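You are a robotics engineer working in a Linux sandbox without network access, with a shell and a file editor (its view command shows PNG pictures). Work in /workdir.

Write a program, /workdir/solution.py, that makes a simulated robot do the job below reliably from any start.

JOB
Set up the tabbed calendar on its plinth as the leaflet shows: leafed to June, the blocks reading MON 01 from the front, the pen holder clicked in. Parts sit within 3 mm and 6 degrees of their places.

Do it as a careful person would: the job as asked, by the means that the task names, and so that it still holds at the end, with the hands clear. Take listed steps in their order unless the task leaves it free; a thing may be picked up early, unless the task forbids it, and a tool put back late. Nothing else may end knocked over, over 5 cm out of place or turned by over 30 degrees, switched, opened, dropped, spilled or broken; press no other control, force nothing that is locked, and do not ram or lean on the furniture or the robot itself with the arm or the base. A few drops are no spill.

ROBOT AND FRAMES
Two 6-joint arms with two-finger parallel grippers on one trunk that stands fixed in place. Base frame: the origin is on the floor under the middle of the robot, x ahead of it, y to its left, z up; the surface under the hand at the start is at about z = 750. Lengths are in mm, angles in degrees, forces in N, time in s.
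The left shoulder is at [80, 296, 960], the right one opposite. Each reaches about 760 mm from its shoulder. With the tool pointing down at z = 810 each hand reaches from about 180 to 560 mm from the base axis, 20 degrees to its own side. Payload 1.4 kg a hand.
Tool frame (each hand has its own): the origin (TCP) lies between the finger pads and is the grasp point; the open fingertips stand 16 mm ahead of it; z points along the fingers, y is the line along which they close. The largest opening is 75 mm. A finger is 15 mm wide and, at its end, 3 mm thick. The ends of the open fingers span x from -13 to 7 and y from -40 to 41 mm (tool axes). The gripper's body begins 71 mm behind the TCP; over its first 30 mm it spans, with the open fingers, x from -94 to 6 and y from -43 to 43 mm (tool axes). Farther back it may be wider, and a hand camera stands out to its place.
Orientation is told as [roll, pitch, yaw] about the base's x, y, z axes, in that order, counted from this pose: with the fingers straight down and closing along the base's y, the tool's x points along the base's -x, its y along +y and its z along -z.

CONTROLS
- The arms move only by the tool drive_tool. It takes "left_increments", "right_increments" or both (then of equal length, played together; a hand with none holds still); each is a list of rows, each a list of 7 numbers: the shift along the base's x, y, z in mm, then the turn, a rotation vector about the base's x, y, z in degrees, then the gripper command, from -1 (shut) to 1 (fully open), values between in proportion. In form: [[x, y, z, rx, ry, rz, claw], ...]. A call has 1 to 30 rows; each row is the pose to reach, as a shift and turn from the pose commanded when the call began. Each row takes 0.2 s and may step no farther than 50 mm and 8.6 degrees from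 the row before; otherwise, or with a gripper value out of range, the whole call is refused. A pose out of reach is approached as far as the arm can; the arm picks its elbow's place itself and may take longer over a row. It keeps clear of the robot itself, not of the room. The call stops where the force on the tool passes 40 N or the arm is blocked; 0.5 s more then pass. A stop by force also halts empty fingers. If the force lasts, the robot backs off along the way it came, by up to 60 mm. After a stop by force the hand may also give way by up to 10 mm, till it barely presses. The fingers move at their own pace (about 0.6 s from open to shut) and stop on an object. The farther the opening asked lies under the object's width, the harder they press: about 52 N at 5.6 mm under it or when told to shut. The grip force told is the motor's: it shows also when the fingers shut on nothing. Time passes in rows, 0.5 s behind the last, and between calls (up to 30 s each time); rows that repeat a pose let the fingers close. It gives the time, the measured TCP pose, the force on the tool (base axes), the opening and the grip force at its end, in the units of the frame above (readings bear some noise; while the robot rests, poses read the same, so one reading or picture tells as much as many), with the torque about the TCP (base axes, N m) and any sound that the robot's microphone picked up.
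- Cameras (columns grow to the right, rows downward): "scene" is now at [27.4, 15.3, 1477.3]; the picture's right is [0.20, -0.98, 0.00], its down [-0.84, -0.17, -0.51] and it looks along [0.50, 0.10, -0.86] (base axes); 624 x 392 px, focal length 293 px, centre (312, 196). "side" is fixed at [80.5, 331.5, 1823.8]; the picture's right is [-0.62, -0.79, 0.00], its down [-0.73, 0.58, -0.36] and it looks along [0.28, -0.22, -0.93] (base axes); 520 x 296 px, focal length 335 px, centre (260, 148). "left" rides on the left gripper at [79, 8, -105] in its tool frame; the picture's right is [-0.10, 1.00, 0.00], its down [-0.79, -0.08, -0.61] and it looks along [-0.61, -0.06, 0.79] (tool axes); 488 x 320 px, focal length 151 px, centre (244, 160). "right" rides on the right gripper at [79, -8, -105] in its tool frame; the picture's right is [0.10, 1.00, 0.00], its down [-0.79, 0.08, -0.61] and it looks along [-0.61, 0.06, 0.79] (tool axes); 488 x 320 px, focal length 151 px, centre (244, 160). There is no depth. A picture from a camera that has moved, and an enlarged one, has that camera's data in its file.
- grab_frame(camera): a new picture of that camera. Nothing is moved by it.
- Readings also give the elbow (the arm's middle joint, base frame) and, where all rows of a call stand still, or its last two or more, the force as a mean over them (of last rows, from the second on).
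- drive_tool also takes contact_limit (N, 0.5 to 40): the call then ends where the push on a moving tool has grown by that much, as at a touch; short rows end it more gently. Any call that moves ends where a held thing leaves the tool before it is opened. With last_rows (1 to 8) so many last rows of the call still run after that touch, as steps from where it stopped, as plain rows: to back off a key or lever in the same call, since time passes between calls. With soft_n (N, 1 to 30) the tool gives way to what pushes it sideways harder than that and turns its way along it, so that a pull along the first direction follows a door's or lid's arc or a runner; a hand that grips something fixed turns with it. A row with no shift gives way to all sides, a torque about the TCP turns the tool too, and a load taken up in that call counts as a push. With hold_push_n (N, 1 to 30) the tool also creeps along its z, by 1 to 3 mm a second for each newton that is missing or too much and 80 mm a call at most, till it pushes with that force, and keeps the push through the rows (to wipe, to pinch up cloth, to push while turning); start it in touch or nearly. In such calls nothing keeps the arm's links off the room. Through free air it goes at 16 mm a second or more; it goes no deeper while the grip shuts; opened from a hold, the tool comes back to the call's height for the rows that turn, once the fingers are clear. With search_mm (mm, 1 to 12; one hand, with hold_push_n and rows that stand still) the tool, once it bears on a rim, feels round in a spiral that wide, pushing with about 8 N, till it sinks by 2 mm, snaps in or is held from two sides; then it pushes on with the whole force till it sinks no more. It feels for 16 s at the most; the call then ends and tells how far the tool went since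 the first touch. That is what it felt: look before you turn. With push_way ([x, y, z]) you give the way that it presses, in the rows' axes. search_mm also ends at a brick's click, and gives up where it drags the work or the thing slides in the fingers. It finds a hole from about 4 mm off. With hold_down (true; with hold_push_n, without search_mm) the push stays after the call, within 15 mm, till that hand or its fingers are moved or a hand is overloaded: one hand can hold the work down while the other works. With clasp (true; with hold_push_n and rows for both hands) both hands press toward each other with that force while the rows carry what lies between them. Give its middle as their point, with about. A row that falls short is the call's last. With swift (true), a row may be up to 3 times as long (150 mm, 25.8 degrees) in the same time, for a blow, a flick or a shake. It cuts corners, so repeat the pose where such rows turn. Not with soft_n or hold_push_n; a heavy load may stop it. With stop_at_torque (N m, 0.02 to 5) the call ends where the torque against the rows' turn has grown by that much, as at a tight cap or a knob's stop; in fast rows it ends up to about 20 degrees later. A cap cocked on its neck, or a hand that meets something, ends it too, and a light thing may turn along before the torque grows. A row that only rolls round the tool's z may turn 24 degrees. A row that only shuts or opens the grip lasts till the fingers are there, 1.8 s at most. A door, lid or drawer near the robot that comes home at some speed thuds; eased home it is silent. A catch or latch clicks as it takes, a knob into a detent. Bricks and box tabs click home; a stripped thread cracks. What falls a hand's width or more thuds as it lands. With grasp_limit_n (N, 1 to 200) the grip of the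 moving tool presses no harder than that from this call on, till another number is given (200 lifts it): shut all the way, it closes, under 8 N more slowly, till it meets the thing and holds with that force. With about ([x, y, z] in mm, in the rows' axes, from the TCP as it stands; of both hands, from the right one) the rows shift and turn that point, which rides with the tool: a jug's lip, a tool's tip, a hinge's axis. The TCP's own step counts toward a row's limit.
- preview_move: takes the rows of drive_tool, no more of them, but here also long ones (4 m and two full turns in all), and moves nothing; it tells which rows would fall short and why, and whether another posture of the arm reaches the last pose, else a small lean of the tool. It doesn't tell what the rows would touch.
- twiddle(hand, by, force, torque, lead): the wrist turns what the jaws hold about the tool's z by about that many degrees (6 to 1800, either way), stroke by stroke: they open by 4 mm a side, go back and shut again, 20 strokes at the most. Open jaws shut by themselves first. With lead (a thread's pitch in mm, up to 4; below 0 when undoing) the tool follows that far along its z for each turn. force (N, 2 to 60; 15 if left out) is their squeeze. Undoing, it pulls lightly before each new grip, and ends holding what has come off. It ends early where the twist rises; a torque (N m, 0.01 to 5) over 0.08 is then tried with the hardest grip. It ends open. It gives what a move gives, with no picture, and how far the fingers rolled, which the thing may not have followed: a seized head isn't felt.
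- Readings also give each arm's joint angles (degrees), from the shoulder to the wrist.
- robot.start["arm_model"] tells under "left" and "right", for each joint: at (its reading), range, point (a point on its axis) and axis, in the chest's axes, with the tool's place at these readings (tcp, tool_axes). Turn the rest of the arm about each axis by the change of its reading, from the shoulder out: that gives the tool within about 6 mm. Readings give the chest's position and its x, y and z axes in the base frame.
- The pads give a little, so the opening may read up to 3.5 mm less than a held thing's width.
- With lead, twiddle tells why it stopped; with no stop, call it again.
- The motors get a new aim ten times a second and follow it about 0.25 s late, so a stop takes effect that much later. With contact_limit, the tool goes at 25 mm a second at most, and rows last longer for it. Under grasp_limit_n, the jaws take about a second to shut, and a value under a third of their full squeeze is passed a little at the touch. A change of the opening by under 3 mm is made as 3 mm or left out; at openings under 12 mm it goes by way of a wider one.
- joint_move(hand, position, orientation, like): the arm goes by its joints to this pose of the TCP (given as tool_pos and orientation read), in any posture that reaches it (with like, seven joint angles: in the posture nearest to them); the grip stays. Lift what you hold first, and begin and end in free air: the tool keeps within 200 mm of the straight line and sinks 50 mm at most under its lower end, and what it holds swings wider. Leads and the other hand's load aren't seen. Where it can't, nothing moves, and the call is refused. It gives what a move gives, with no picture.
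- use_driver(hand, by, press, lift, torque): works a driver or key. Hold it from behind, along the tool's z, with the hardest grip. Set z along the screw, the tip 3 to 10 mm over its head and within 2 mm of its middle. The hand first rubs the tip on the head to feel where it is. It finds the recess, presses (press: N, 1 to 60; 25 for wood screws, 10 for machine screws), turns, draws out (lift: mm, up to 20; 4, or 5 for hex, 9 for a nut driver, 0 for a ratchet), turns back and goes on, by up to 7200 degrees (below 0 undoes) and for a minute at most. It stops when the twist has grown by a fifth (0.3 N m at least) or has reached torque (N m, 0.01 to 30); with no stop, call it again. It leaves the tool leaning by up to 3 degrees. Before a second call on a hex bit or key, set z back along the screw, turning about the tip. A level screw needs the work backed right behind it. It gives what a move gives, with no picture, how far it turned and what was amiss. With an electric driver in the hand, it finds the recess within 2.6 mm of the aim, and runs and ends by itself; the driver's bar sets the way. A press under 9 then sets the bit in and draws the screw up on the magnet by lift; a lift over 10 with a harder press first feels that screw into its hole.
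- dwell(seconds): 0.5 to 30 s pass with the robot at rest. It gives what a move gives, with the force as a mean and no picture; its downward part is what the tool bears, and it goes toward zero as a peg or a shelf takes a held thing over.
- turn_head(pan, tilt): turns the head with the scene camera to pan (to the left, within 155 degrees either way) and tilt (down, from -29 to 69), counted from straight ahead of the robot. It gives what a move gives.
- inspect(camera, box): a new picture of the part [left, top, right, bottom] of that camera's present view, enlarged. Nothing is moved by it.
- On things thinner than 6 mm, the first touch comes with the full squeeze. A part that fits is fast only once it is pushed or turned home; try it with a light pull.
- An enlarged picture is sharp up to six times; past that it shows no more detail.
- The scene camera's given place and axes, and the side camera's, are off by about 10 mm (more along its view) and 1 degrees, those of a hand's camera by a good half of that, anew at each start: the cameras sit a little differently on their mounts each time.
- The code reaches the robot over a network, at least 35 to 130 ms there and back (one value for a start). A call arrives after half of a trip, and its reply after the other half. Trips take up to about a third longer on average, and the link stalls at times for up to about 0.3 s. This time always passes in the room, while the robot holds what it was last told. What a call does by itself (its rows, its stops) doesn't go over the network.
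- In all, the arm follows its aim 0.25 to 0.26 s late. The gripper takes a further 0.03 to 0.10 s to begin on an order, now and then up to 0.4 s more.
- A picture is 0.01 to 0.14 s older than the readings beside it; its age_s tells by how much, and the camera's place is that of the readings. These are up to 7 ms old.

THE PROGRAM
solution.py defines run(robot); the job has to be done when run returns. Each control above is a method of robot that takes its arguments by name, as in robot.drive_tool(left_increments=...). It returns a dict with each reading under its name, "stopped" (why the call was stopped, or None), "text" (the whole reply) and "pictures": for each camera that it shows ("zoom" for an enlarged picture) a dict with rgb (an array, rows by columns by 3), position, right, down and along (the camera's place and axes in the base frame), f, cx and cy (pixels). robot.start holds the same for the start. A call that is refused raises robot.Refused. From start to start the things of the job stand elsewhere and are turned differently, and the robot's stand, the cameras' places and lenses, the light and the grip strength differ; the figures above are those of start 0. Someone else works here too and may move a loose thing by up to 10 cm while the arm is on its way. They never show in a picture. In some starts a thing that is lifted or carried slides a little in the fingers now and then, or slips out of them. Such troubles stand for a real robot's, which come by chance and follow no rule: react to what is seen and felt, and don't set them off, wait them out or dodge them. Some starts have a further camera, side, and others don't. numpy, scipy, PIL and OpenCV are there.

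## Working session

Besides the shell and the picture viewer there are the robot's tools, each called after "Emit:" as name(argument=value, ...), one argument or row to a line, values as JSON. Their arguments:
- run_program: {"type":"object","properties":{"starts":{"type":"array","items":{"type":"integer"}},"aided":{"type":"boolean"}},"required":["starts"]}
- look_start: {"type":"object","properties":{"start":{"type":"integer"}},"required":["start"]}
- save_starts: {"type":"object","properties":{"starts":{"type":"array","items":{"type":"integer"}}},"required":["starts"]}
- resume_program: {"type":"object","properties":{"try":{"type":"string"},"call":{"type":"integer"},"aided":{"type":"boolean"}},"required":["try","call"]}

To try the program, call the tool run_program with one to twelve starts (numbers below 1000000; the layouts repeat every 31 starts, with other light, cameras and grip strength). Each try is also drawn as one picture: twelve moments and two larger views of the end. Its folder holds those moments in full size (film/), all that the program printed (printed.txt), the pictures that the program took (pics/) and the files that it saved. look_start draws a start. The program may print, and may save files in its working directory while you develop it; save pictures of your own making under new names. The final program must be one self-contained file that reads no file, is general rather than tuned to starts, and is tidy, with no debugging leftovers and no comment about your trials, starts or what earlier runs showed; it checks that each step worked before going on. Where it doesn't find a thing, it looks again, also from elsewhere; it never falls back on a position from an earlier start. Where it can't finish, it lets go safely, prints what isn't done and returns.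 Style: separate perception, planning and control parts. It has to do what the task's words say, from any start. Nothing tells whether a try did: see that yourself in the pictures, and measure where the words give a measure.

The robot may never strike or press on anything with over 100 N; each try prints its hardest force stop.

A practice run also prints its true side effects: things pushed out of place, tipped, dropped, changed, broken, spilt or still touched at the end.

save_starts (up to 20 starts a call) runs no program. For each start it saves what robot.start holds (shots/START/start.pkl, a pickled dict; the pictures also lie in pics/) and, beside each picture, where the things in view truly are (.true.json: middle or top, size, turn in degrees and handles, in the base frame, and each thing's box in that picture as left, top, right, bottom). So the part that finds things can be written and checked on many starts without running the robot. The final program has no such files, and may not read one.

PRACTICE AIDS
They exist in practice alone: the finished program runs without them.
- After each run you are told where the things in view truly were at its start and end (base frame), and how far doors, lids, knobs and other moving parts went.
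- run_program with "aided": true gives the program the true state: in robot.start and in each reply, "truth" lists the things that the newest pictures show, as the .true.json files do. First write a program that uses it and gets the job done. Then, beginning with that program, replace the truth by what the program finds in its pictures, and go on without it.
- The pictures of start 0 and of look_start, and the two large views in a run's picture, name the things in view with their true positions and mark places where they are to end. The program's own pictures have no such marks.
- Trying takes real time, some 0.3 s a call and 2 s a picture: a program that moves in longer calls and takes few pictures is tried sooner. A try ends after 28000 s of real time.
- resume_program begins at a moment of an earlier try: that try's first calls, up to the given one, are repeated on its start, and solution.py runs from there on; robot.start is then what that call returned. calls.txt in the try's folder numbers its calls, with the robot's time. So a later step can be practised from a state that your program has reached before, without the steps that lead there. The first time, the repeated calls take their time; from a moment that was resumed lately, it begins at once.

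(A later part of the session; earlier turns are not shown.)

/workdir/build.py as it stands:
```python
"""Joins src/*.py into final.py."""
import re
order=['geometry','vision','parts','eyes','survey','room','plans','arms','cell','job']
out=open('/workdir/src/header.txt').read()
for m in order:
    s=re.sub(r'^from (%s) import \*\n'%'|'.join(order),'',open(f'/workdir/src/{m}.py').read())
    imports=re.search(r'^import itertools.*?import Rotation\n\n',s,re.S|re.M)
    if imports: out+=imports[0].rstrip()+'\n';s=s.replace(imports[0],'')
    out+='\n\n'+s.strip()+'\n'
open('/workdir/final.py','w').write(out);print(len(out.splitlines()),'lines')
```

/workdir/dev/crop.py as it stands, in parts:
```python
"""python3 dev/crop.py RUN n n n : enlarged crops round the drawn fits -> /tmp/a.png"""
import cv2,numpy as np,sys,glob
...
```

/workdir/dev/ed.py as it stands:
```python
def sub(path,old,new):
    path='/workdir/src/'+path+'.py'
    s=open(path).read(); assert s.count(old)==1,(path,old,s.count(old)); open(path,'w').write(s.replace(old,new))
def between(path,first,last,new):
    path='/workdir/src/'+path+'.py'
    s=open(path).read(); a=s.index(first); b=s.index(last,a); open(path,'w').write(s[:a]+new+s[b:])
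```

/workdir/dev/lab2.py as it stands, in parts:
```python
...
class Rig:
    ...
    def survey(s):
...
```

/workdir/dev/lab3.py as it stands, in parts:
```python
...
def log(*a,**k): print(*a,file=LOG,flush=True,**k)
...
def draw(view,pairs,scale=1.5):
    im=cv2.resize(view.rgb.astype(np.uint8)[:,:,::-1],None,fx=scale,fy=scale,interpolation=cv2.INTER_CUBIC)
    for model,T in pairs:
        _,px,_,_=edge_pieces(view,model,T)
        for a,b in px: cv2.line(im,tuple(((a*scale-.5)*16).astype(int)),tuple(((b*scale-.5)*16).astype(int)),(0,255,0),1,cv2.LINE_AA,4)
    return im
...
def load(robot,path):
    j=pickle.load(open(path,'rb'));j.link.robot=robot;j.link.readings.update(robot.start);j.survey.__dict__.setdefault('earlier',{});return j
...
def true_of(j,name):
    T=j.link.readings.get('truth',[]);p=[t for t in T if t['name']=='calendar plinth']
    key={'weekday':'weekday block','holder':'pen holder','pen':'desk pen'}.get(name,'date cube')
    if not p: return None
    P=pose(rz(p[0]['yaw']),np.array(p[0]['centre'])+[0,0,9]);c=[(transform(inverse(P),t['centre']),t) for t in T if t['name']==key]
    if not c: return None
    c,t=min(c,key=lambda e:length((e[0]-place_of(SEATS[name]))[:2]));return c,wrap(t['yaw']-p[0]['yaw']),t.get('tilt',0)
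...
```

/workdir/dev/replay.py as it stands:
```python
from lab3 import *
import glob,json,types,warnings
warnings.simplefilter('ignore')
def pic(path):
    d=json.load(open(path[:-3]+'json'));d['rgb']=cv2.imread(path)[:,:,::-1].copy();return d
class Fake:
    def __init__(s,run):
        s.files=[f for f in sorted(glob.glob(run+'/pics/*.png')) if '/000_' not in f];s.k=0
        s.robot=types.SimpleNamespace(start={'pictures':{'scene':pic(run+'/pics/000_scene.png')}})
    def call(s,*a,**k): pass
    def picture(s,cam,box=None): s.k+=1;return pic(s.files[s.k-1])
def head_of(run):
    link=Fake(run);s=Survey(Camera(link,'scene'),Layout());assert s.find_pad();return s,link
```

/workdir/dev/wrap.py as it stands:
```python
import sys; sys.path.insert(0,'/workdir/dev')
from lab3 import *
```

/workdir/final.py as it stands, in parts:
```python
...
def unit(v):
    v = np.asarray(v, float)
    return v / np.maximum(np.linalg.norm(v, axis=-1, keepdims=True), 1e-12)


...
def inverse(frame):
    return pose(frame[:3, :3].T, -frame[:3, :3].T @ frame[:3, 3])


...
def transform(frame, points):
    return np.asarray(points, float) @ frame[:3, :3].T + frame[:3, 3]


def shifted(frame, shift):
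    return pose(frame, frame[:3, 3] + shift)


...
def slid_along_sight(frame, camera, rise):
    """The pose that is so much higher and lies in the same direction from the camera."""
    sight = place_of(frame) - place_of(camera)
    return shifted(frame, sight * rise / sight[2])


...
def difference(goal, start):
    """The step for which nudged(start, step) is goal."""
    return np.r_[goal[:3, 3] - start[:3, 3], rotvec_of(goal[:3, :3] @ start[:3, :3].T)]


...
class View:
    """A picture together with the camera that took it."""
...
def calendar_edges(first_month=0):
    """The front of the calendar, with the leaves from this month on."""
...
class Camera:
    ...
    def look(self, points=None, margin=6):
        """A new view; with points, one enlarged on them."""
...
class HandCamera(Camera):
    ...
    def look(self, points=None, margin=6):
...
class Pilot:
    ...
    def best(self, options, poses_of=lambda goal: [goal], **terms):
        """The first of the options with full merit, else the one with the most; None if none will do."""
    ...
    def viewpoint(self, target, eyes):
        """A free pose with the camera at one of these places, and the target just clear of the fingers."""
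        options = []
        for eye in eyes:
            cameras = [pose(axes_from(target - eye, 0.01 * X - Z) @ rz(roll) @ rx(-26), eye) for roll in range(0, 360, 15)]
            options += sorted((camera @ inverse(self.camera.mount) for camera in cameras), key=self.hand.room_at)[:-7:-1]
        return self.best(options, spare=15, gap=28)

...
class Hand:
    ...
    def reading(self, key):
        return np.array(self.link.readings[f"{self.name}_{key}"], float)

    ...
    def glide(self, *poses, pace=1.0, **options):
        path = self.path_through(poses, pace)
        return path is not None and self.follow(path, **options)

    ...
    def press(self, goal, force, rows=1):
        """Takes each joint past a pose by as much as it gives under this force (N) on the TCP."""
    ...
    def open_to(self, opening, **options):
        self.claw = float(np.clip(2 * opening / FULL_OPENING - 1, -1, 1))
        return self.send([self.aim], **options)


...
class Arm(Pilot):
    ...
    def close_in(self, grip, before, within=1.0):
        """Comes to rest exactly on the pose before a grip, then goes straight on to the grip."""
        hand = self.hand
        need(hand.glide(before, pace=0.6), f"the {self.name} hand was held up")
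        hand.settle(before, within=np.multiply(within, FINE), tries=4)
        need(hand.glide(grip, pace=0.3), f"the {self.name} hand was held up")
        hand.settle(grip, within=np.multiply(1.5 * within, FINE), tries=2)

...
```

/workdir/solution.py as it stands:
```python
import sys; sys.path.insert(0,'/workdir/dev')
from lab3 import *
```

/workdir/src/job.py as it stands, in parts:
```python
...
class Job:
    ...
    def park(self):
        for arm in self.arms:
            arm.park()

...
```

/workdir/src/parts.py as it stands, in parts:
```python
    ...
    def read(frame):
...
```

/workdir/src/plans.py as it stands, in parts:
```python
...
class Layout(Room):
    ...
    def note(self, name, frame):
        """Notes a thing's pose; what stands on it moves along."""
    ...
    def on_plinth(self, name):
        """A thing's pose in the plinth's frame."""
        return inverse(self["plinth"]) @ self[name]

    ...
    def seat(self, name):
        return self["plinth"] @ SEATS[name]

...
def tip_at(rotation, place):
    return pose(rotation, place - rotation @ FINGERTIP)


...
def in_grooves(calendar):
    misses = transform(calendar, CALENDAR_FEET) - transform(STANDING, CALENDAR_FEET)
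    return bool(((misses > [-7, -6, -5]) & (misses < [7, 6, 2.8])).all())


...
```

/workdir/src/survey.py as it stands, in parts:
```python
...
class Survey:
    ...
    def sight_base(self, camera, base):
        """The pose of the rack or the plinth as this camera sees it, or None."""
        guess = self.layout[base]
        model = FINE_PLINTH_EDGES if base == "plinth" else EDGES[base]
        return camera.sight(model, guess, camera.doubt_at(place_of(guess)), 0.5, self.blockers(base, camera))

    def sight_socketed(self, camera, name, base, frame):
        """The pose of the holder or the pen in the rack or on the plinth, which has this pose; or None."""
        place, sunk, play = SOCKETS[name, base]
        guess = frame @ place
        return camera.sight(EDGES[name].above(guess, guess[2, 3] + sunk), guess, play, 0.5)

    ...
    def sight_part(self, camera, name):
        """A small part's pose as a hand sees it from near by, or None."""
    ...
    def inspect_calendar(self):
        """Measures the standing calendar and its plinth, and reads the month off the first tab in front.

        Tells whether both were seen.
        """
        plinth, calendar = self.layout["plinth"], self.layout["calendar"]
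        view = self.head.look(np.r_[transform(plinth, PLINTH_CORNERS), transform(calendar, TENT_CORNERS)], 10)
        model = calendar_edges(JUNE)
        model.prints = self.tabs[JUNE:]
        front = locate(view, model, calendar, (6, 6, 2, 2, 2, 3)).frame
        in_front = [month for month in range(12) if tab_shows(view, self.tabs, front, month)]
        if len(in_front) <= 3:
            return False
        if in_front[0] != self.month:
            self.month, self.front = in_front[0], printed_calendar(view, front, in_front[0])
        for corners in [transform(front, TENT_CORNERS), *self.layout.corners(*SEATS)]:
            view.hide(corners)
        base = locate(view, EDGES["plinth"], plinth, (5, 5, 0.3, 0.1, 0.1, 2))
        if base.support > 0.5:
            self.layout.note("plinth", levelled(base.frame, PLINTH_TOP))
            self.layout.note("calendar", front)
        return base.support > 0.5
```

```bash
cd /workdir && ./sd 079; ./sm 079_start60 | grep -v hover | cut -c1-140; grep -h "hover holder\|touched\|hover pen" runs/079_start21/log.txt | cut -c1-190; grep -n "pressed\|snap" runs/079_start29/trace.txt | tail -16 | cut -c1-150
```

```text
== 079_start21
TROUBLE seat_holder the pen holder did not sink into its hole call 368
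END cube[0.6 -0.2 -0.3] 0/0 cale[0.8 -1. -0.8] -1/76 bloc[-0.5 0.8 -0.3] 0/0 cube[-0.4 -0.9 -0.3] -1/0 pen[1. 0. 0.] -2/2 hold[-0. -0.9 0. ] 35/0
== 079_start24

END cube[-0.3 -0.6 -0.3] 0/0 cale[-0.4 -0.3 -0.8] -1/76 bloc[-0.4 -0.6 -0.3] 0/0 cube[0.7 -0.6 -0.3] 1/0 pen[2.9 0.4 0. ] -30/2 hold[0.9 0.4 0. ] 15/1
== 079_start29
move_plinth None call 79
END cube[-0.4 -0.2 -0.3] 0/0 cale[0.8 -1. -0.8] 0/76 bloc[-0.5 -1.2 -0.3] 0/0 cube[-0.4 0.1 -0.3] 0/0 pen[0.9 -3. 1. ] 14/3 hold[1. 0. 1.] 0/2
== 079_start60
move_plinth None call 84
TROUBLE nudge_calendar the calendar can't be pushed toward its place call 438
END cube[0.6 -0.2 -0.3] 0/0 cale[1.8 1. -0.8] -1/76 bloc[-0.5 0.8 -0.3] -1/0 cube[-0.4 0.1 -0.3] 0/0 pen[3. -1. 0.] 15/3 hold[1. 0. 0.] 0/0
== 079_start60
plinth_is_handy False call 50 t 66.6 
move_plinth None call 84 t 98.5 
stand_calendar None call 149 t 183.2 
calendar_stands True [0.6 0.7 0. ] m0 call 153 t 191.7 cale[0.6 1.7 -0.8] 1/76
shows_june True [-1.6 -1.5 0. ] m5 call 212 t 294.5 cale[-1.4 -0.3 -0.8] 0/76
calendar_is_centred False [-1.6 -1.4 0. ] m5 call 213 t 294.5 cale[-1.4 -0.3 -0.8] 0/76
nudge_calendar None call 228 t 312.1 
calendar_is_centred True [0.5 -0.3 0. ] m5 call 229 t 312.1 cale[0.6 0.7 -0.8] 0/76
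is_seated_weekday True [-1.4 -0.2 -0. 0.7 -2. -1.4] call 264
is_seated_white True [-0.3 -0.7 0.1 -0. 0.3 0.3] call 300
is_seated_red True [-1. -0.4 0. 0.3 -0. 0.1] call 340
touched true-believed [3.7 0.5 -1.6] shift [-4.9 -1.1 2.7] call 376
is_seated_holder True [0.2 -0. 0.1 -0.6 0.8 0. ] call 396
is_seated_pen True [-0.3 0.2 0. -0.5 2.2 0. ] call 436
shows_june True [0.6 -0.4 0. ] m5 call 437 t 549.4 cube[0.6 -0.2 -0.3] 0/0 cale[1.8 1. -0.8] -1/76 bloc[-0.5 0.8 -0.3] -1/0 cube[-0.4 0.1 -0
calendar_is_centred False [0.7 -0.5 0. ] m5 call 438 t 549.4 cube[0.6 -0.2 -0.3] 0/0 cale[1.8 1. -0.8] -1/76 bloc[-0.5 0.8 -0.3] -1/0 cube[-
TROUBLE nudge_calendar the calendar can't be pushed toward its place call 438 t 549.4 [68.0, 30.4]
calendar_is_centred False [0.6 -0.6 0. ] m5 call 440 t 549.4 cube[0.6 -0.2 -0.3] 0/0 cale[1.8 1. -0.8] -1/76 bloc[-0.5 0.8 -0.3] -1/0 cube[-
TROUBLE nudge_calendar the calendar can't be pushed toward its place call 440 t 549.4 [68.0, 30.4]
calendar_is_centred False [0.7 -0.5 0. ] m5 call 442 t 549.4 cube[0.6 -0.2 -0.3] 0/0 cale[1.8 1. -0.8] -1/76 bloc[-0.5 0.8 -0.3] -1/0 cube[-
is_seated_weekday True [-1.4 -0.2 0. 0.7 -1.6 -1.2] call 444
is_seated_white True [-0.3 -0.8 0.2 -0.1 0.3 -0.2] call 446
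is_seated_red True [-1. -0.5 0. 0.3 -0.2 0. ] call 448
is_seated_holder True [0.3 -0. 0.1 -0.6 -0.1 0. ] call 451
is_seated_pen True [-0.3 0.2 0. -0.5 2.2 0. ] call 454
END cube[0.6 -0.2 -0.3] 0/0 cale[1.8 1. -0.8] -1/76 bloc[-0.5 0.8 -0.3] -1/0 cube[-0.4 0.1 -0.3] 0/0 pen[3. -1. 0.] 15/3 hold[1. 0. 0.] 0/0
## hover holder right true-believed [-2.4 -1.2 -1. ] tilt 15 15 toolz [-0.3  0.2 -0.9] grip [ 0.4 -0.1 -2.3  0.2 -0.6 -0. ] call 355
## touched true-believed [-1.2 -2.  -0.5] shift [-0.3 -1.8  1.9] call 357
## hover holder right true-believed [ 0.8 -0.6 -0.9] tilt 18 15 toolz [-0.5 -0.  -0.8] grip [-0.7 -0.1 -1.   0.3 -1.6 -0. ] call 390
## touched true-believed [ 1.2 -1.3 -0.6] shift [ 0.1 -1.4  0.9] call 392
## hover pen right true-believed [-0. -3. -2.] tilt 0 0 toolz [-0.1  0.3 -1. ] grip [-0.8 -0.   1.7  0.  -0.4  0. ] call 446
277:   pressed [-0.  -0.  -1.5] off goal [-1.  -2.2  1.4 -0.4  0.2 -0.2] true [3.6 2.  5.7] (0.0, 11)
279:   pressed [-2.2  2.  -1.5] off goal [ 1.8 -2.7 -0.5  0.1  0.5 -0.2] true [-1.4 -1.9  3.7] (0.0, 11)
281:   pressed [-1.1  1.  -3. ] off goal [ 1.1 -2.8 -0.5 -0.2 -0.2 -0.3] true [-0.4  0.1 -0.3] (0.0, 1)
285:   pressed [-0.  -0.  -1.5] off goal [-1.2  0.8  0.6 -0.2 -0.1  0. ] true [-0.4  0.1 -0.3] (0.0, 1)
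321:   pressed [-0.  -0.  -1.5] off goal [ 1.9  1.2  8.2  0.5 -0.7  0.1] true [-10.9   9.2  38. ] (2.0, 17)
328:   pressed [-0.  -0.  -1.5] off goal [-0.3 -0.3  2.2 -0.1 -0.2  0. ] true [ 2.  0. 37.] (1.0, 16)
330:   pressed [ 0.1 -3.  -1.5] off goal [0.  3.9 0.6 0.3 0.  0. ] true [ 7.  -0.1 35. ] (2.0, 16)
332:   pressed [ 0.  -1.5 -3. ] off goal [-0.9  3.1  1.7  0.6  0.1  0.3] true [ 1.  0. 35.] (1.0, 5)
334:   pressed [-0. -0. -7.] off goal [-2.1  1.5  5.5  0.5  0.2  0.2] true [ 1. -1. 35.] (0.0, 5)
336:   pressed [ -0.  -0. -11.] off goal [-2.4  0.6  1.1  0.4  0.6  0.2] true [ 1. -1. 31.] (0.0, 5)
337:372 477.3 r 1 press/press/send2 [449.2, 2.2, 798.7] [-0.4, -34.3, 4.1] w 17.9 60.4 F [-1.0, -1.9, 17.9]  snap
338:   pressed [ -0.  -0. -15.] off goal [-4.1  0.1 -2.5  0.1  1.1  0.3] true [ 1. -1. 29.] (0.0, 5)
342:   pressed [-0. -0. -5.] off goal [-1.1  0.5  5.3  0.1  0.   0.2] true [ 1.  0. 29.] (0.0, 4)
344:   pressed [ -0.  -0. -12.] off goal [-1.2 -1.1  2.9  0.1  0.3  0.1] true [ 1.  0. 29.] (0.0, 4)
346:   pressed [ -0.  -0. -20.] off goal [-6.9 -1.2 -0.9 -0.4  1.1  0.4] true [ 1.  0. 29.] (0.0, 4)
380:   pressed [-0.  -0.  -1.5] off goal [ 0.6  0.4  4.9  0.1 -0.3 -0. ] true [ 1.  0. 68.] (16.0, 1)
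```

```bash
cd /workdir && cat > /tmp/t.py <<'E'
from replay import *
for d in sorted(glob.glob('/workdir/runs/079_*')):
  print(d[-8:],end=' ')
  for l in open(d+'/log.txt'):
    if l.startswith(('## calendar_is','## shows_june True','## calendar_stands True')):
        n=l.split('call ')[1].split()[0];j=pickle.load(open(f'{d}/state_{n}.pkl','rb'));cal=j.layout.on_plinth('calendar')
        print(n,(transform(cal,CALENDAR_FEET)-transform(STANDING,CALENDAR_FEET))[:,2],end=' ')
  print()
E
./py /tmp/t.py; grep -B3 "call 438" runs/079_start60/log.txt | grep inspect; grep "is_seated_holder" runs/079_start29/log.txt | cut -c1-100
N=$(grep -m1 "is_seated_holder True" runs/079_start29/log.txt | sed -E 's/.*call ([0-9]+).*/\1/'); echo $N
cp dev/wrap.py solution.py; cat >> solution.py <<E
def run(robot):
    j=load(robot,'/workdir/runs/079_start29/state_$N.pkl');a=j.right;h=a.hand;L=j.layout
    def show(tag): j.survey.head.look();print(tag,true_of(j,'holder'),h.reading('force'))
    show('start')
    h.open_to(0)
    top=transform(L.seat('holder'),56*Z)
    goal=a.best([tip_at(rz(y)@TOOL_DOWN,top) for y in range(0,360,30)],ignore=('holder',))
    a.go(shifted(goal,45*Z));seen=j.survey.sight_part(a.camera,'holder');goal=shifted(goal,transform(seen,56*Z)-top)
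    a.close_in(shifted(goal,3*Z),shifted(goal,12*Z))
    for f in (3,8,15,25): h.press(goal,-f*Z,rows=2);show(f)
    h.press(goal,0*Z);h.glide(shifted(goal,30*Z),pace=.3);a.park();show('end')
E
```

```text
_start21 110 [ 0.7  0.5 -0.4] 169 [ 0.1 -0.2 -0.7] 170 [ 0.1 -0.3 -0.8] 461 [ 0.1 -0.3 -0.9] 462 [ 0.1 -0.3 -0.9] 
_start24 112 [ 1.1  1.1 -0.1] 165 [ 1.4  1.  -0.2] 166 [ 1.4  1.  -0.2] 391 [ 1.4  1.1 -0.4] 392 [ 1.3  1.1 -0.4] 
_start29 147 [ 1.3  1.3 -0.3] 205 [ 0.8  0.5 -0.1] 206 [ 0.6  0.3 -0.4] 427 [ 0.6  0.2 -0.6] 428 [ 0.5  0.2 -0.7] 
_start60 153 [2.1 2.1 0.3] 212 [1.7 1.8 1. ] 213 [1.7 1.7 1. ] 229 [2.  2.4 0.4] 437 [2.2 2.8 0.8] 438 [2.4 3.  1. ] 440 [2.4 3.  1. ] 442 [2.4 3.  1. ] 
 [141] inspect_calendar 0.9 64 [-0.2  0.   0.2 -0.1 -0.  -0.1] sp [0.8 0.2 0.8]
 [142] inspect_calendar 0.59 40 [-0.  0.  0. -0.  0.  0.] sp [0.2 0.1 0.3]
## is_seated_holder False [105.2 126.9  16.1  -0.9  -0.1  -0.6] call 330 t 428.9 cube[-0.4 -0.2 -0.3
## is_seated_holder True [0.3 0.5 0.4 3.2 0.7 0. ] call 385 t 492.5 cube[-0.4 -0.2 -0.3] 0/0 cale[ 0
## is_seated_holder True [ 0.2  0.4  0.2  1.2  0.4 -0. ] call 437 t 540.6 cube[-0.4 -0.2 -0.3] 0/0 c
385
```

Emit:
resume_program(
  try="079_start29",
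  call=385,
  aided=true,
)

```text
start 29: the program ran to its end; ended at 514 s after 20 calls; force stops 0; side effects: none; picture: runs/080_start29/film.png
truly, at the start (base frame, mm): calendar plinth middle [500.0, 207.0, 764.0], turned -92.0 degrees; date cube middle [400.0, -236.0, 770.0], turned 130.0 degrees; tabbed calendar middle [480.0, 469.0, 794.0], turned -89.0 degrees; weekday block middle [431.0, -138.0, 770.0], turned -165.0 degrees; date cube middle [667.0, -214.0, 768.0], turned 174.0 degrees; desk pen middle [592.0, -160.0, 827.0], turned -89.0 degrees; pen holder middle [592.0, -102.0, 807.0], turned -89.0 degrees; pen middle [450.0, -555.0, 755.0], turned 5.0 degrees; pen middle [490.0, -510.0, 755.0], turned -10.0 degrees; desk pad middle [488.0, 169.0, 752.0], turned -89.0 degrees; highlighter middle [470.0, -605.0, 759.0], turned -4.0 degrees; back board middle [469.0, 469.0, 792.0], turned to -0.0 degrees (shut 0.0, open 28.0); tabbed january leaf middle [489.0, 467.0, 798.0], turned to -0.0 degrees (shut 0.0, open 329.0); tabbed march leaf middle [489.0, 467.0, 798.0], turned to -0.0 degrees (shut 0.0, open 329.0); pad of post slips middle [420.0, -750.0, 754.0], turned -86.0 degrees; tabbed may leaf middle [490.0, 467.0, 797.0], turned to -0.0 degrees (shut 0.0, open 329.0)
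truly, at the end (base frame, mm): calendar plinth middle [512.0, 135.0, 764.0], turned -89.0 degrees; date cube middle [449.0, 156.0, 782.0], turned -89.0 degrees; tabbed calendar middle [522.0, 151.0, 855.0], turned -89.0 degrees; weekday block middle [447.0, 214.0, 782.0], turned -89.0 degrees; date cube middle [450.0, 116.0, 782.0], turned -89.0 degrees; desk pen middle [591.0, -161.0, 827.0], turned -87.0 degrees; pen holder middle [461.0, 0.0, 792.0], turned -88.0 degrees; pen middle [450.0, -555.0, 755.0], turned 5.0 degrees; memo block middle [509.0, 469.0, 773.0], turned -90.0 degrees; pen middle [490.0, -510.0, 755.0], turned -10.0 degrees; highlighter middle [470.0, -605.0, 759.0], turned -4.0 degrees; pad of post slips middle [420.0, -750.0, 754.0], turned -86.0 degrees; tabbed june leaf middle [522.0, 153.0, 865.0], turned to -0.0 degrees (shut 0.0, open 329.0); tabbed august leaf middle [523.0, 153.0, 865.0], turned to -0.0 degrees (shut 0.0, open 329.0); tabbed october leaf middle [523.0, 153.0, 865.0], turned to -0.0 degrees (shut 0.0, open 329.0)
truly, parts that move: back board turns from 0 (shut) to 28 (open) degrees: -0 at the start, -0 to 28 on the way, 28 at the end; tabbed january leaf turns from 0 (shut) to 329 (open) degrees: -0 at the start, -0 to 329.6 on the way, 329.2 at the end; tabbed march leaf turns from 0 (shut) to 329 (open) degrees: -0 at the start, -0 to 329.3 on the way, 329.2 at the end; tabbed may leaf turns from 0 (shut) to 329 (open) degrees: -0 at the start, -0 to 329.3 on the way, 329.3 at the end; tabbed february leaf turns from 0 (shut) to 329 (open) degrees: -0 at the start, -0 to 329.3 on the way, 329.2 at the end; tabbed april leaf turns from 0 (shut) to 329 (open) degrees: -0 at the start, -0 to 329.3 on the way, 329.3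 at the end; tabbed june leaf turns from 0 (shut) to 329 (open) degrees: -0 at the start, -0 to -0 on the way, -0 at the end; tabbed august leaf turns from 0 (shut) to 329 (open) degrees: -0 at the start, -0 to -0 on the way, -0 at the end
start (array([135.1, -53.4,  19. ]), 0.0, 4) [-0.8  1.   0.5]
3 (array([134.1, -53.3,  19. ]), 0.0, 4) [5.3 4.4 6.8]
8 (array([134.1, -53.3,  19. ]), 0.0, 4) [ 3.6  1.8 10.6]
15 (array([134.1, -53.3,  19. ]), 0.0, 4) [ 1.9  1.5 15.4]
25 (array([134.1, -53.3,  19. ]), 1.0, 4) [-1.3 -0.9 24. ]
end (array([134.1, -53.3,  19. ]), 1.0, 4) [ 1.8 -0.3  1.1]
```

```bash
cd /workdir && sed -n '2,6p' runs/079_start60/log.txt | cut -c1-110; grep inspect_cal runs/079_start60/log.txt | head -4 | cut -c1-110; cat > /tmp/t.py <<'E'
from replay import *
d='/workdir/runs/079_start60';j=pickle.load(open(f'{d}/state_438.pkl','rb'))
calls=[l.split() for l in open(d+'/calls.txt') if 'inspect' in l or 'grab' in l];k=[int(c[0]) for c in calls].index(438)
f=Fake(d).files[k];v=View(pic(f),j.survey.head.pose);cv2.imwrite('/tmp/a.png',draw(v,[(calendar_edges(JUNE),j.layout['calendar']),(EDGES['plinth'],j.layout['plinth'])],1.7))
E
./py /tmp/t.py
```

```text
 [1] find_pad 0.93 87 [ 7.2  4.5 -7.  -0.6 -0.2  0.6] sp [0.5 0.9 0.8]
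 [2] find_pad 0.92 86 [-0.  -0.3  0.3  0.  -0.   0. ] sp [0.3 0.5 0.4]
 [3] sight_large_plinth 0.83 237 [ 1.2  0.3 -0.1  0.   0.1  1.4] sp [0.2 0.1 0.2]
 [4] level_on_plinth 0.83 237 [ 1.   0.1 -1.6  0.1 -0.1  0.1] sp [0.4 0.1 0.5]
 [5] sight_large_calendar 0.58 75 [ 1.9 -1.8 -0.1  0.   0.1 -0.1] sp [0.2 0.3 0.3]
 [59] inspect_calendar 0.79 56 [ 1.9  1.9  1.2 -0.   1.2  0.2] sp [0.8 0.2 0.9]
 [60] inspect_calendar 0.69 85 [ 0.1 -0.2  0.1  0.  -0.  -0.1] sp [0.2 0.1 0.3]
 [61] inspect_calendar 0.82 58 [-0.5  0.1  0.5 -0.2 -0.  -0.2] sp [0.8 0.2 0.9]
 [62] inspect_calendar 0.74 91 [-0.1  0.2  0.2  0.  -0.   0. ] sp [0.2 0.1 0.3]
```

View /tmp/a.png

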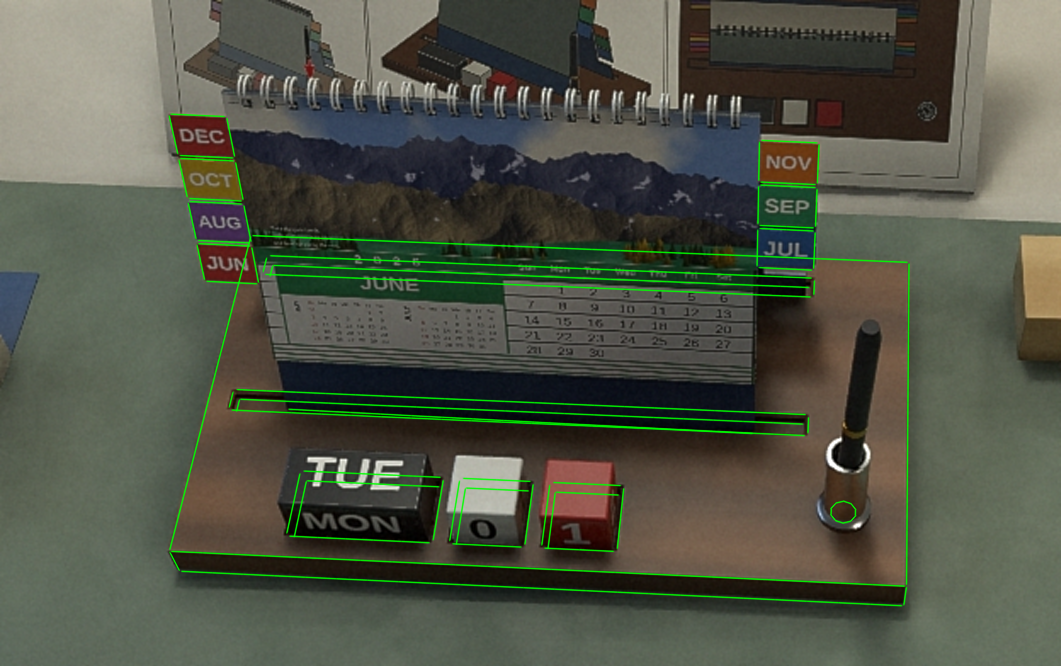

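```bash
cd /workdir && cat > /tmp/e.py <<'E'
from ed import *
sub('plans','(misses < [7, 6, 2.8])','(misses < [7, 6, 3.3])')
sub('survey','''            self.layout.note("calendar", front)
        return''','''            standing = inverse(self.layout["plinth"]) @ front
            sink = in_grooves(standing) * transform(standing, CALENDAR_FEET[:2])[:, 2].mean()
            self.layout.note("calendar", front)
        return''')
sub('survey','''            standing = inverse(self.layout["plinth"]) @ front
            sink = in_grooves(standing) * transform(standing, CALENDAR_FEET[:2])[:, 2].mean()
''','''            if in_grooves(inverse(self.layout["plinth"]) @ front):
                front = slid_along_sight(front, self.head.pose, PLINTH_TOP - RECESS_DEPTH - transform(front, [0, FOOT, -3])[2])
''')
E
./py /tmp/e.py; for r in runs/06[2-6]_* runs/07[139]_*; do a=$(grep -m1 "is_seated_holder True" $r/log.txt | sed -E 's/ +/ /g; s/.*True \[ ?[-0-9.]+ [-0-9.]+ [-0-9.]+ ([-0-9.]+ [-0-9.]+).*hold.*\/([0-9]+).*/\1 T\2/'); b=$(grep '^## ' $r/log.txt | tail -1 | sed -E 's/ +/ /g' | grep -o "pen\[.*"); [ -n "$a" ] && echo "${r:5} $a $b"; done
```

```text
062_start32 -0.5 0.2 T0 pen[1.8 1.8 0. ] 30/3 hold[-0. -0.4 0. ] 79/0
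062_start33 0.1 0.5 T0 pen[ 0.9 -0.6 0. ] 30/0 hold[0.9 0.4 0. ] -179/0
062_start34 0.5 0.4 T1 pen[-1.1 -3.6 0. ] 14/4 hold[ 0.9 -1.6 0. ] -45/1
062_start35 0.1 0.3 T0 pen[2. 0. 0.] 90/2 hold[-0. -0.9 0. ] -177/0
062_start37 0.5 0.5 T1 pen[ 0.9 -2.6 0. ] -1/2 hold[-0.1 0.4 0. ] -45/1
062_start38 0.8 0.7 T1 pen[ 0.9 -3.6 0. ] 15/2 hold[ 0.9 -0.6 0. ] -46/1
062_start39 -0.2 0.4 T0 pen[1.9 1.4 0. ] 16/3 hold[-0.1 0.4 0. ] -148/0
062_start40 -0.3 0.1 T0 pen[0.9 0.4 0. ] 76/0 hold[0.9 0.4 0. ] 16/0
062_start42 0.9 1.7 T2 pen[ 2.9 -2.6 0. ] 76/2 hold[ 0.9 -0.6 0. ] 12/2
062_start44 0.1 0.1 T0 pen[1.9 2.4 0. ] 15/2 hold[0.9 0.4 0. ] -122/0
063_start46 0.3 0.2 T1 
071_start48 -0.1 0.4 T0 pen[ 0.9 -0.3 0. ] 91/0 hold[-0.2 0.7 0. ] -180/0
071_start49 1. 0.5 T1 pen[ 1.9 -0.6 0. ] 89/1 hold[ 0.9 -0.6 0. ] -179/1
071_start50 0.1 0.6 T0 pen[2.9 0.4 0. ] -30/3 hold[0.9 0.4 0. ] 90/0
071_start62 0.4 1.2 T2 pen[-0.1 0.4 0. ] -5/2 hold[0.9 0.4 0. ] 31/2
071_start64 -0.3 0.4 T0 pen[0.9 1.4 0. ] 32/2 hold[0.9 0.4 0. ] -179/0
071_start66 -0.1 0.3 T0 pen[2. 0. 0.] 87/2 hold[-0. 0.1 0. ] -180/0
071_start67 -0. 0.6 T1 pen[-1.1 -0.6 0. ] 29/2 hold[-0.1 0.4 0. ] 12/1
071_start74 -0.2 0.3 T0 pen[-1.1 0.4 0. ] -119/3 hold[0.9 1.4 0. ] 31/0
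071_start75 -0.2 0.6 T0 pen[-1.1 -0.6 0. ] 31/3 hold[0.9 0.4 0. ] -127/0
071_start77 0.1 0.2 T0 pen[-1.1 0.4 0. ] 87/3 hold[0.9 0.4 0. ] -180/0
073_start50 0.4 0.7 T1 pen[3.9 1.4 0. ] -29/3 hold[0.9 1.4 0. ] 91/1
079_start21 -0.3 0.3 T0 pen[1. 0. 0.] -2/2 hold[-0. -0.9 0. ] 35/0
079_start24 0.4 0.6 T1 pen[2.9 0.4 0. ] -30/2 hold[0.9 0.4 0. ] 15/1
079_start29 3.2 0.7 T4 pen[ 0.9 -3. 1. ] 14/3 hold[1. 0. 1.] 0/2
079_start60 -0.6 0.8 T1 pen[ 3. -1. 0.] 15/3 hold[1. 0. 0.] 0/0
```

```bash
cd /workdir && cat > /tmp/t.py <<'E'
import glob,re,numpy as np
np.set_printoptions(precision=1,suppress=True)
v=lambda s:np.array(s.split(),float)
for d in sorted(glob.glob('/workdir/runs/0[567]*')):
    try: t=open(d+'/log.txt').read()
    except: continue
    m=re.findall(r'is_seated_pen True \[(.*?)\].*pen\[(.*?)\] \S+/(\d+) hold\[(.*?)\] \S+/(\d+)',t);h=re.findall(r'is_seated_holder True \[(.*?)\]',t)
    if not m or not h or d[-11:]<'055': continue
    p=v(m[-1][0]);h=v(h[-1]);mid=p[:2]+1.17*np.array([p[4],-p[3]]);hm=h[:2]+1.45*np.array([h[4],-h[3]])
    print(d.split('/')[-1],'seen',mid,'%.1f'%np.hypot(*mid),'true',v(m[-1][1])[:2],m[-1][2],'holder axis',hm,m[-1][4])
E
python3 /tmp/t.py | tail -32; sed -n '/^def pen_edges/,/^FINGER/p' src/parts.py | head -9
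```

```text
062_start32 seen [1.9 2.9] 3.5 true [1.8 1.8] 3 holder axis [ 0.5 -0. ] 0
062_start33 seen [ 1.  -0.3] 1.1 true [ 0.9 -0.6] 0 holder axis [ 0.4 -0.9] 0
062_start34 seen [-1.1 -1.2] 1.7 true [-1.1 -3.6] 4 holder axis [ 0.1 -1.7] 1
062_start35 seen [2.4 1.8] 3.0 true [2. 0.] 2 holder axis [ 0.7 -0.6] 0
062_start37 seen [ 1.8 -1.7] 2.5 true [ 0.9 -2.6] 2 holder axis [ 1.1 -0.9] 1
062_start38 seen [ 1.3 -2.2] 2.5 true [ 0.9 -3.6] 2 holder axis [ 0.5 -2. ] 1
062_start39 seen [2.6 2.5] 3.6 true [1.9 1.4] 3 holder axis [ 1.1 -0.6] 0
062_start40 seen [0.8 0.3] 0.8 true [0.9 0.4] 0 holder axis [ 0.5 -0.3] 0
062_start42 seen [ 3.  -1.3] 3.3 true [ 2.9 -2.6] 2 holder axis [ 2.5 -1.7] 2
062_start44 seen [1.7 2.7] 3.2 true [1.9 2.4] 2 holder axis [ 0.4 -0.7] 0
067_start41 seen [2.3 0.4] 2.4 true [ 1.9 -0.6] 2 holder axis [-0.  -1.8] 1
067_start43 seen [-4.2  2. ] 4.6 true [-4.1  1.4] 4 holder axis [-2.6  0.2] 2
068_start47 seen [-1.9  1.5] 2.4 true [-2.   0.1] 3 holder axis [0.2 0.1] 0
069_start47 seen [ 2.  -1.2] 2.3 true [ 0.9 -3. ] 3 holder axis [ 1.  -0.7] 1
070_start45 seen [ 0.5 -1.5] 1.6 true [-0.1 -3.6] 2 holder axis [ 0.2 -1.2] 1
071_start48 seen [ 1.2 -0. ] 1.2 true [ 0.9 -0.3] 0 holder axis [ 0.5 -0.6] 0
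071_start49 seen [ 2.1 -0.2] 2.1 true [ 1.9 -0.6] 1 holder axis [ 1.2 -1.8] 1
071_start50 seen [3.5 1.4] 3.8 true [2.9 0.4] 3 holder axis [0.3 0.3] 0
071_start62 seen [-0.1  1.1] 1.1 true [-0.1  0.4] 2 holder axis [ 1.  -1.9] 2
071_start64 seen [0.9 2.2] 2.4 true [0.9 1.4] 2 holder axis [ 0.8 -0.3] 0
071_start66 seen [2.4 1.2] 2.7 true [2. 0.] 2 holder axis [ 0. -0.] 0
071_start67 seen [-0.6  0.4] 0.7 true [-1.1 -0.6] 2 holder axis [1.  0.2] 1
071_start74 seen [-0.4  0.4] 0.5 true [-1.1  0.4] 3 holder axis [ 0.3 -0.6] 0
071_start75 seen [-0.5  0.4] 0.7 true [-1.1 -0.6] 3 holder axis [ 1.4 -0.3] 0
071_start77 seen [-1.3  1.6] 2.1 true [-1.1  0.4] 3 holder axis [ 0.8 -0.4] 0
073_start50 seen [3.9 1.7] 4.3 true [3.9 1.4] 3 holder axis [ 0.9 -0.8] 1
079_start21 seen [2.2 2.1] 3.0 true [1. 0.] 2 holder axis [0.6 0.1] 0
079_start24 seen [2.8 1.7] 3.2 true [2.9 0.4] 2 holder axis [ 0.7 -1.1] 1
079_start29 seen [1.  0.1] 1.0 true [ 0.9 -3. ] 3 holder axis [ 0.8 -1.3] 2
079_start60 seen [2.3 0.8] 2.4 true [ 3. -1.] 3 holder axis [0.2 0.9] 0
def pen_edges():
    """The dark barrel, with its golden point and band."""
    edges = Edges(10).tube(12, 59, 4.8, DARKER).tube(66, 126, 5, DARKER).ring(134, 3.3, DARKER, facing=Z - X, count=8)
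    for height, radius, side in ((10.5, 4.7, -Z), (60, 5.1, Z), (65, 5.1, -Z)):
        edges.ring(height, radius, GOLD_TINT, facing=X, side=side, count=12)
    return edges.add(Edges(5).tube(-3.3, 10.5, 0.7, chroma(GOLD_TINT), taper=-3.9), np.eye(4))


# Tool frame. The outline of the finger on the +y side, with y counted from its pad.
```

```bash
cd /workdir
cp dev/wrap.py solution.py; cat >> solution.py <<'E'
def run(robot):
    j=load(robot,'/workdir/runs/079_start29/state_385.pkl');a=j.right;h=a.hand;L=j.layout;l=j.left;P=L['plinth']
    l.hand.open_to(0);print(l.go(l.viewpoint(transform(P,HOLE),transform(P,[[50,-170,60],[40,-180,80],[20,-190,110]]))))
    def show(tag):
        base=j.survey.sight_base(l.camera,'plinth');f=j.survey.sight_socketed(l.camera,'holder','plinth',base) if base is not None else None
        g=j.survey.sight_socketed(j.survey.head,'holder','plinth',P);j.survey.head.look()
        print(tag,true_of(j,'holder')[2],f is not None and difference(inverse(base)@f,SEATS['holder'])[:5],g is not None and difference(inverse(P)@g,SEATS['holder'])[3:5],'tip',transform(inverse(P)@h.pose,FINGERTIP)-HOLE,h.reading('force'))
    def close(tag): cv2.imwrite(f'c_{tag}.png',l.camera.look(transform(P,[HOLE+20*Z]),1).rgb[:,:,::-1].astype(np.uint8))
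    show('start');close('a')
    h.open_to(0)
    top=transform(L.seat('holder'),56*Z)
    goal=a.best([tip_at(rz(y)@TOOL_DOWN,top) for y in range(0,360,30)],ignore=('holder',))
    a.go(shifted(goal,45*Z));seen=j.survey.sight_part(a.camera,'holder');goal=shifted(goal,transform(seen,56*Z)-top);lean=seen[:3,2]*[1,1,0]
    a.close_in(shifted(goal,3*Z),shifted(goal,12*Z))
    h.press(goal,-10*Z,rows=2);show('on')
    for s in (1,2,3,4,5,7,9,6,3): h.press(shifted(goal,-s*unit(lean)),-10*Z,rows=2);show(s)
    h.press(shifted(goal,-3*unit(lean)),0*Z);h.glide(shifted(h.pose,30*Z),pace=.3);a.park();show('end');close('b')
E
```

```text
(no output)
```

Emit:
resume_program(
  try="079_start29",
  call=385,
  aided=true,
)

```text
start 29: the program ran to its end; ended at 546 s after 73 calls; force stops 0; side effects: none; picture: runs/081_start29/film.png
truly, at the start (base frame, mm): calendar plinth middle [500.0, 207.0, 764.0], turned -92.0 degrees; date cube middle [400.0, -236.0, 770.0], turned 130.0 degrees; tabbed calendar middle [480.0, 469.0, 794.0], turned -89.0 degrees; weekday block middle [431.0, -138.0, 770.0], turned -165.0 degrees; date cube middle [667.0, -214.0, 768.0], turned 174.0 degrees; desk pen middle [592.0, -160.0, 827.0], turned -89.0 degrees; pen holder middle [592.0, -102.0, 807.0], turned -89.0 degrees; pen middle [450.0, -555.0, 755.0], turned 5.0 degrees; pen middle [490.0, -510.0, 755.0], turned -10.0 degrees; desk pad middle [488.0, 169.0, 752.0], turned -89.0 degrees; highlighter middle [470.0, -605.0, 759.0], turned -4.0 degrees; back board middle [469.0, 469.0, 792.0], turned to -0.0 degrees (shut 0.0, open 28.0); tabbed january leaf middle [489.0, 467.0, 798.0], turned to -0.0 degrees (shut 0.0, open 329.0); tabbed march leaf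 middle [489.0, 467.0, 798.0], turned to -0.0 degrees (shut 0.0, open 329.0); pad of post slips middle [420.0, -750.0, 754.0], turned -86.0 degrees; tabbed may leaf middle [490.0, 467.0, 797.0], turned to -0.0 degrees (shut 0.0, open 329.0)
truly, at the end (base frame, mm): calendar plinth middle [512.0, 135.0, 764.0], turned -89.0 degrees; date cube middle [449.0, 156.0, 782.0], turned -89.0 degrees; tabbed calendar middle [522.0, 151.0, 855.0], turned -89.0 degrees; weekday block middle [447.0, 214.0, 782.0], turned -89.0 degrees; date cube middle [450.0, 116.0, 782.0], turned -89.0 degrees; desk pen middle [591.0, -161.0, 827.0], turned -87.0 degrees; pen holder middle [461.0, 0.0, 792.0], turned -88.0 degrees; tabbed july leaf middle [522.0, 150.0, 865.0], turned to -0.0 degrees (shut 0.0, open 329.0); tabbed september leaf middle [523.0, 150.0, 865.0], turned to -0.0 degrees (shut 0.0, open 329.0); tabbed november leaf middle [524.0, 150.0, 865.0], turned to -0.0 degrees (shut 0.0, open 329.0); tabbed june leaf middle [522.0, 153.0, 865.0], turned to -0.0 degrees (shut 0.0, open 329.0); tabbed august leaf middle [523.0, 153.0, 865.0], turned to -0.0 degrees (shut 0.0, open 329.0); tabbed october leaf middle [523.0, 153.0, 865.0], turned to -0.0 degrees (shut 0.0, open 329.0); tabbed december leaf middle [524.0, 153.0, 865.0], turned to -0.0 degrees (shut 0.0, open 329.0); desk pad middle [488.0, 169.0, 752.0], turned -89.0 degrees; drilled block middle [590.0, -131.0, 772.0], turned -87.0 degrees
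truly, parts that move: back board turns from 0 (shut) to 28 (open) degrees: -0 at the start, -0 to -0 on the way, -0 at the end; tabbed january leaf turns from 0 (shut) to 329 (open) degrees: -0 at the start, -0 to 329.2 on the way, 329.2 at the end; tabbed march leaf turns from 0 (shut) to 329 (open) degrees: -0 at the start, -0 to 329.2 on the way, 329.2 at the end; tabbed may leaf turns from 0 (shut) to 329 (open) degrees: -0 at the start, -0 to -0 on the way, -0 at the end; tabbed june leaf turns from 0 (shut) to 329 (open) degrees: -0 at the start, -0 to -0 on the way, -0 at the end; tabbed august leaf turns from 0 (shut) to 329 (open) degrees: -0 at the start, -0 to -0 on the way, -0 at the end; tabbed october leaf turns from 0 (shut) to 329 (open) degrees: -0 at the start, -0 to -0 on the way, -0 at the end; tabbed july leaf turns from 0 (shut) to 329 (open) degrees: -0 at the start, -0 to -0 on the way, -0 at the end
True
start 4 [ 0.4  0.3  1.6  5.3 -0.2] False tip [ 497.1 -223.8  218.7] [-0.4  0.2  0.7]
on 4 [ 0.1 -0.8  1.8  4.   0.2] False tip [ 4.7 -5.8 41.4] [-0.4 -0.1 11.3]
1 4 [ 0.  -0.7  1.6  3.5 -0.6] False tip [ 4.1 -5.7 41.5] [ 4.4  2.4 11.3]
2 4 [-0.1 -0.6  1.6  3.6 -0.6] False tip [ 3.9 -6.  41.4] [-1.4 -0.4 10.6]
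3 4 [-0.1 -0.6  1.6  3.5 -0.6] False tip [ 4.2 -6.  41.2] [-3.1 -0.6  9.5]
4 4 [-0.2 -0.6  1.6  3.6 -0.7] False tip [ 4.1 -6.1 41.1] [-6.7 -2.7 10.8]
5 4 [-0.1 -0.8  1.7  3.5 -0.9] False tip [ 3.8 -5.7 41.1] [-3.5 -0.2 10. ]
7 4 [-0.1 -0.6  1.5  3.3 -0.8] False tip [ 3.9 -5.1 41.2] [-8.  -3.8  8.5]
9 4 [-0.  -0.7  1.6  3.3 -0.9] False tip [ 3.8 -4.9 41.2] [-1.2  1.  10. ]
6 3 [ 0.  -0.6  1.5  3.  -1.1] False tip [ 3.4 -4.8 41.1] [ 2.3  2.1 12.3]
3 3 [ 0.1 -0.6  1.4  2.6 -1.5] False tip [ 1.3 -6.3 40.9] [ 0.   0.2 13.4]
end 3 [ 0.4  0.1  1.5  4.1 -2.6] False tip [ 497.9 -223.4  222.7] [ 2.8 -1.3  0.8]
```

```bash
cd /workdir && ls && ls src && python3 build.py && cp final.py solution.py && wc solution.py && cat rs sd
```

```text
backup
build.py
dbg
dev
final.py
mont.py
pics
py
rd
rs
runs
sd
shots
show
sm
solution.py
src
start0
tr
__pycache__
arms.py
cell.py
eyes.py
geometry.py
header.txt
job.py
parts.py
plans.py
room.py
survey.py
vision.py
2801 lines
  2801  16798 139187 solution.py
#!/bin/bash
# rs RUN CALL [RUN CALL ...] : make solution.py resume from the state whose clock matches; no args: plain dev wrapper
cp /workdir/dev/wrap.py /workdir/solution.py
if [ -n "$1" ]; then l=""; while [ -n "$1" ]; do l="$l'/workdir/runs/$1/state_$2.pkl',"; shift 2; done
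echo "def run(robot): resume(robot,min([$l],key=lambda p:abs(pickle.load(open(p,'rb')).link.readings['clock']-robot.start['clock'])))" >> /workdir/solution.py; fi
exit 0
#!/bin/bash
for x in $(ls -d /workdir/runs/$1*); do echo "== $(basename $x)"; grep -E '^## (at|move|TROUBLE|DROPPED)|HALT' $x/log.txt | awk '{a[NR]=$0} END{for(i=1;i<=NR;i++){ if (a[i+1]~/DROPPED/||a[i+2]~/DROPPED/||a[i-1]~/DROPPED/) continue; print a[i]}}' | sed -E 's/ +/ /g; s/^## //; s/\[ /[/g; s/ t [0-9.]+ .*//; s/\. / /g; s/\.\]/]/g; s/DROPPED ([a-z]+) .* call/D \1/; s/^(at|move) [a-z]+/ \1/' | uniq -w 45 | cut -c1-150| awk '/^ move/{printf " |%s",$0;next}{printf "\n%s",$0}' | tail -n +2; echo; grep '^## ' $x/log.txt | grep -E 'cale\[' | tail -1 | sed -E 's/.* t [0-9.]+ /END /; s/ +/ /g; s/\[ /[/g'; done
```

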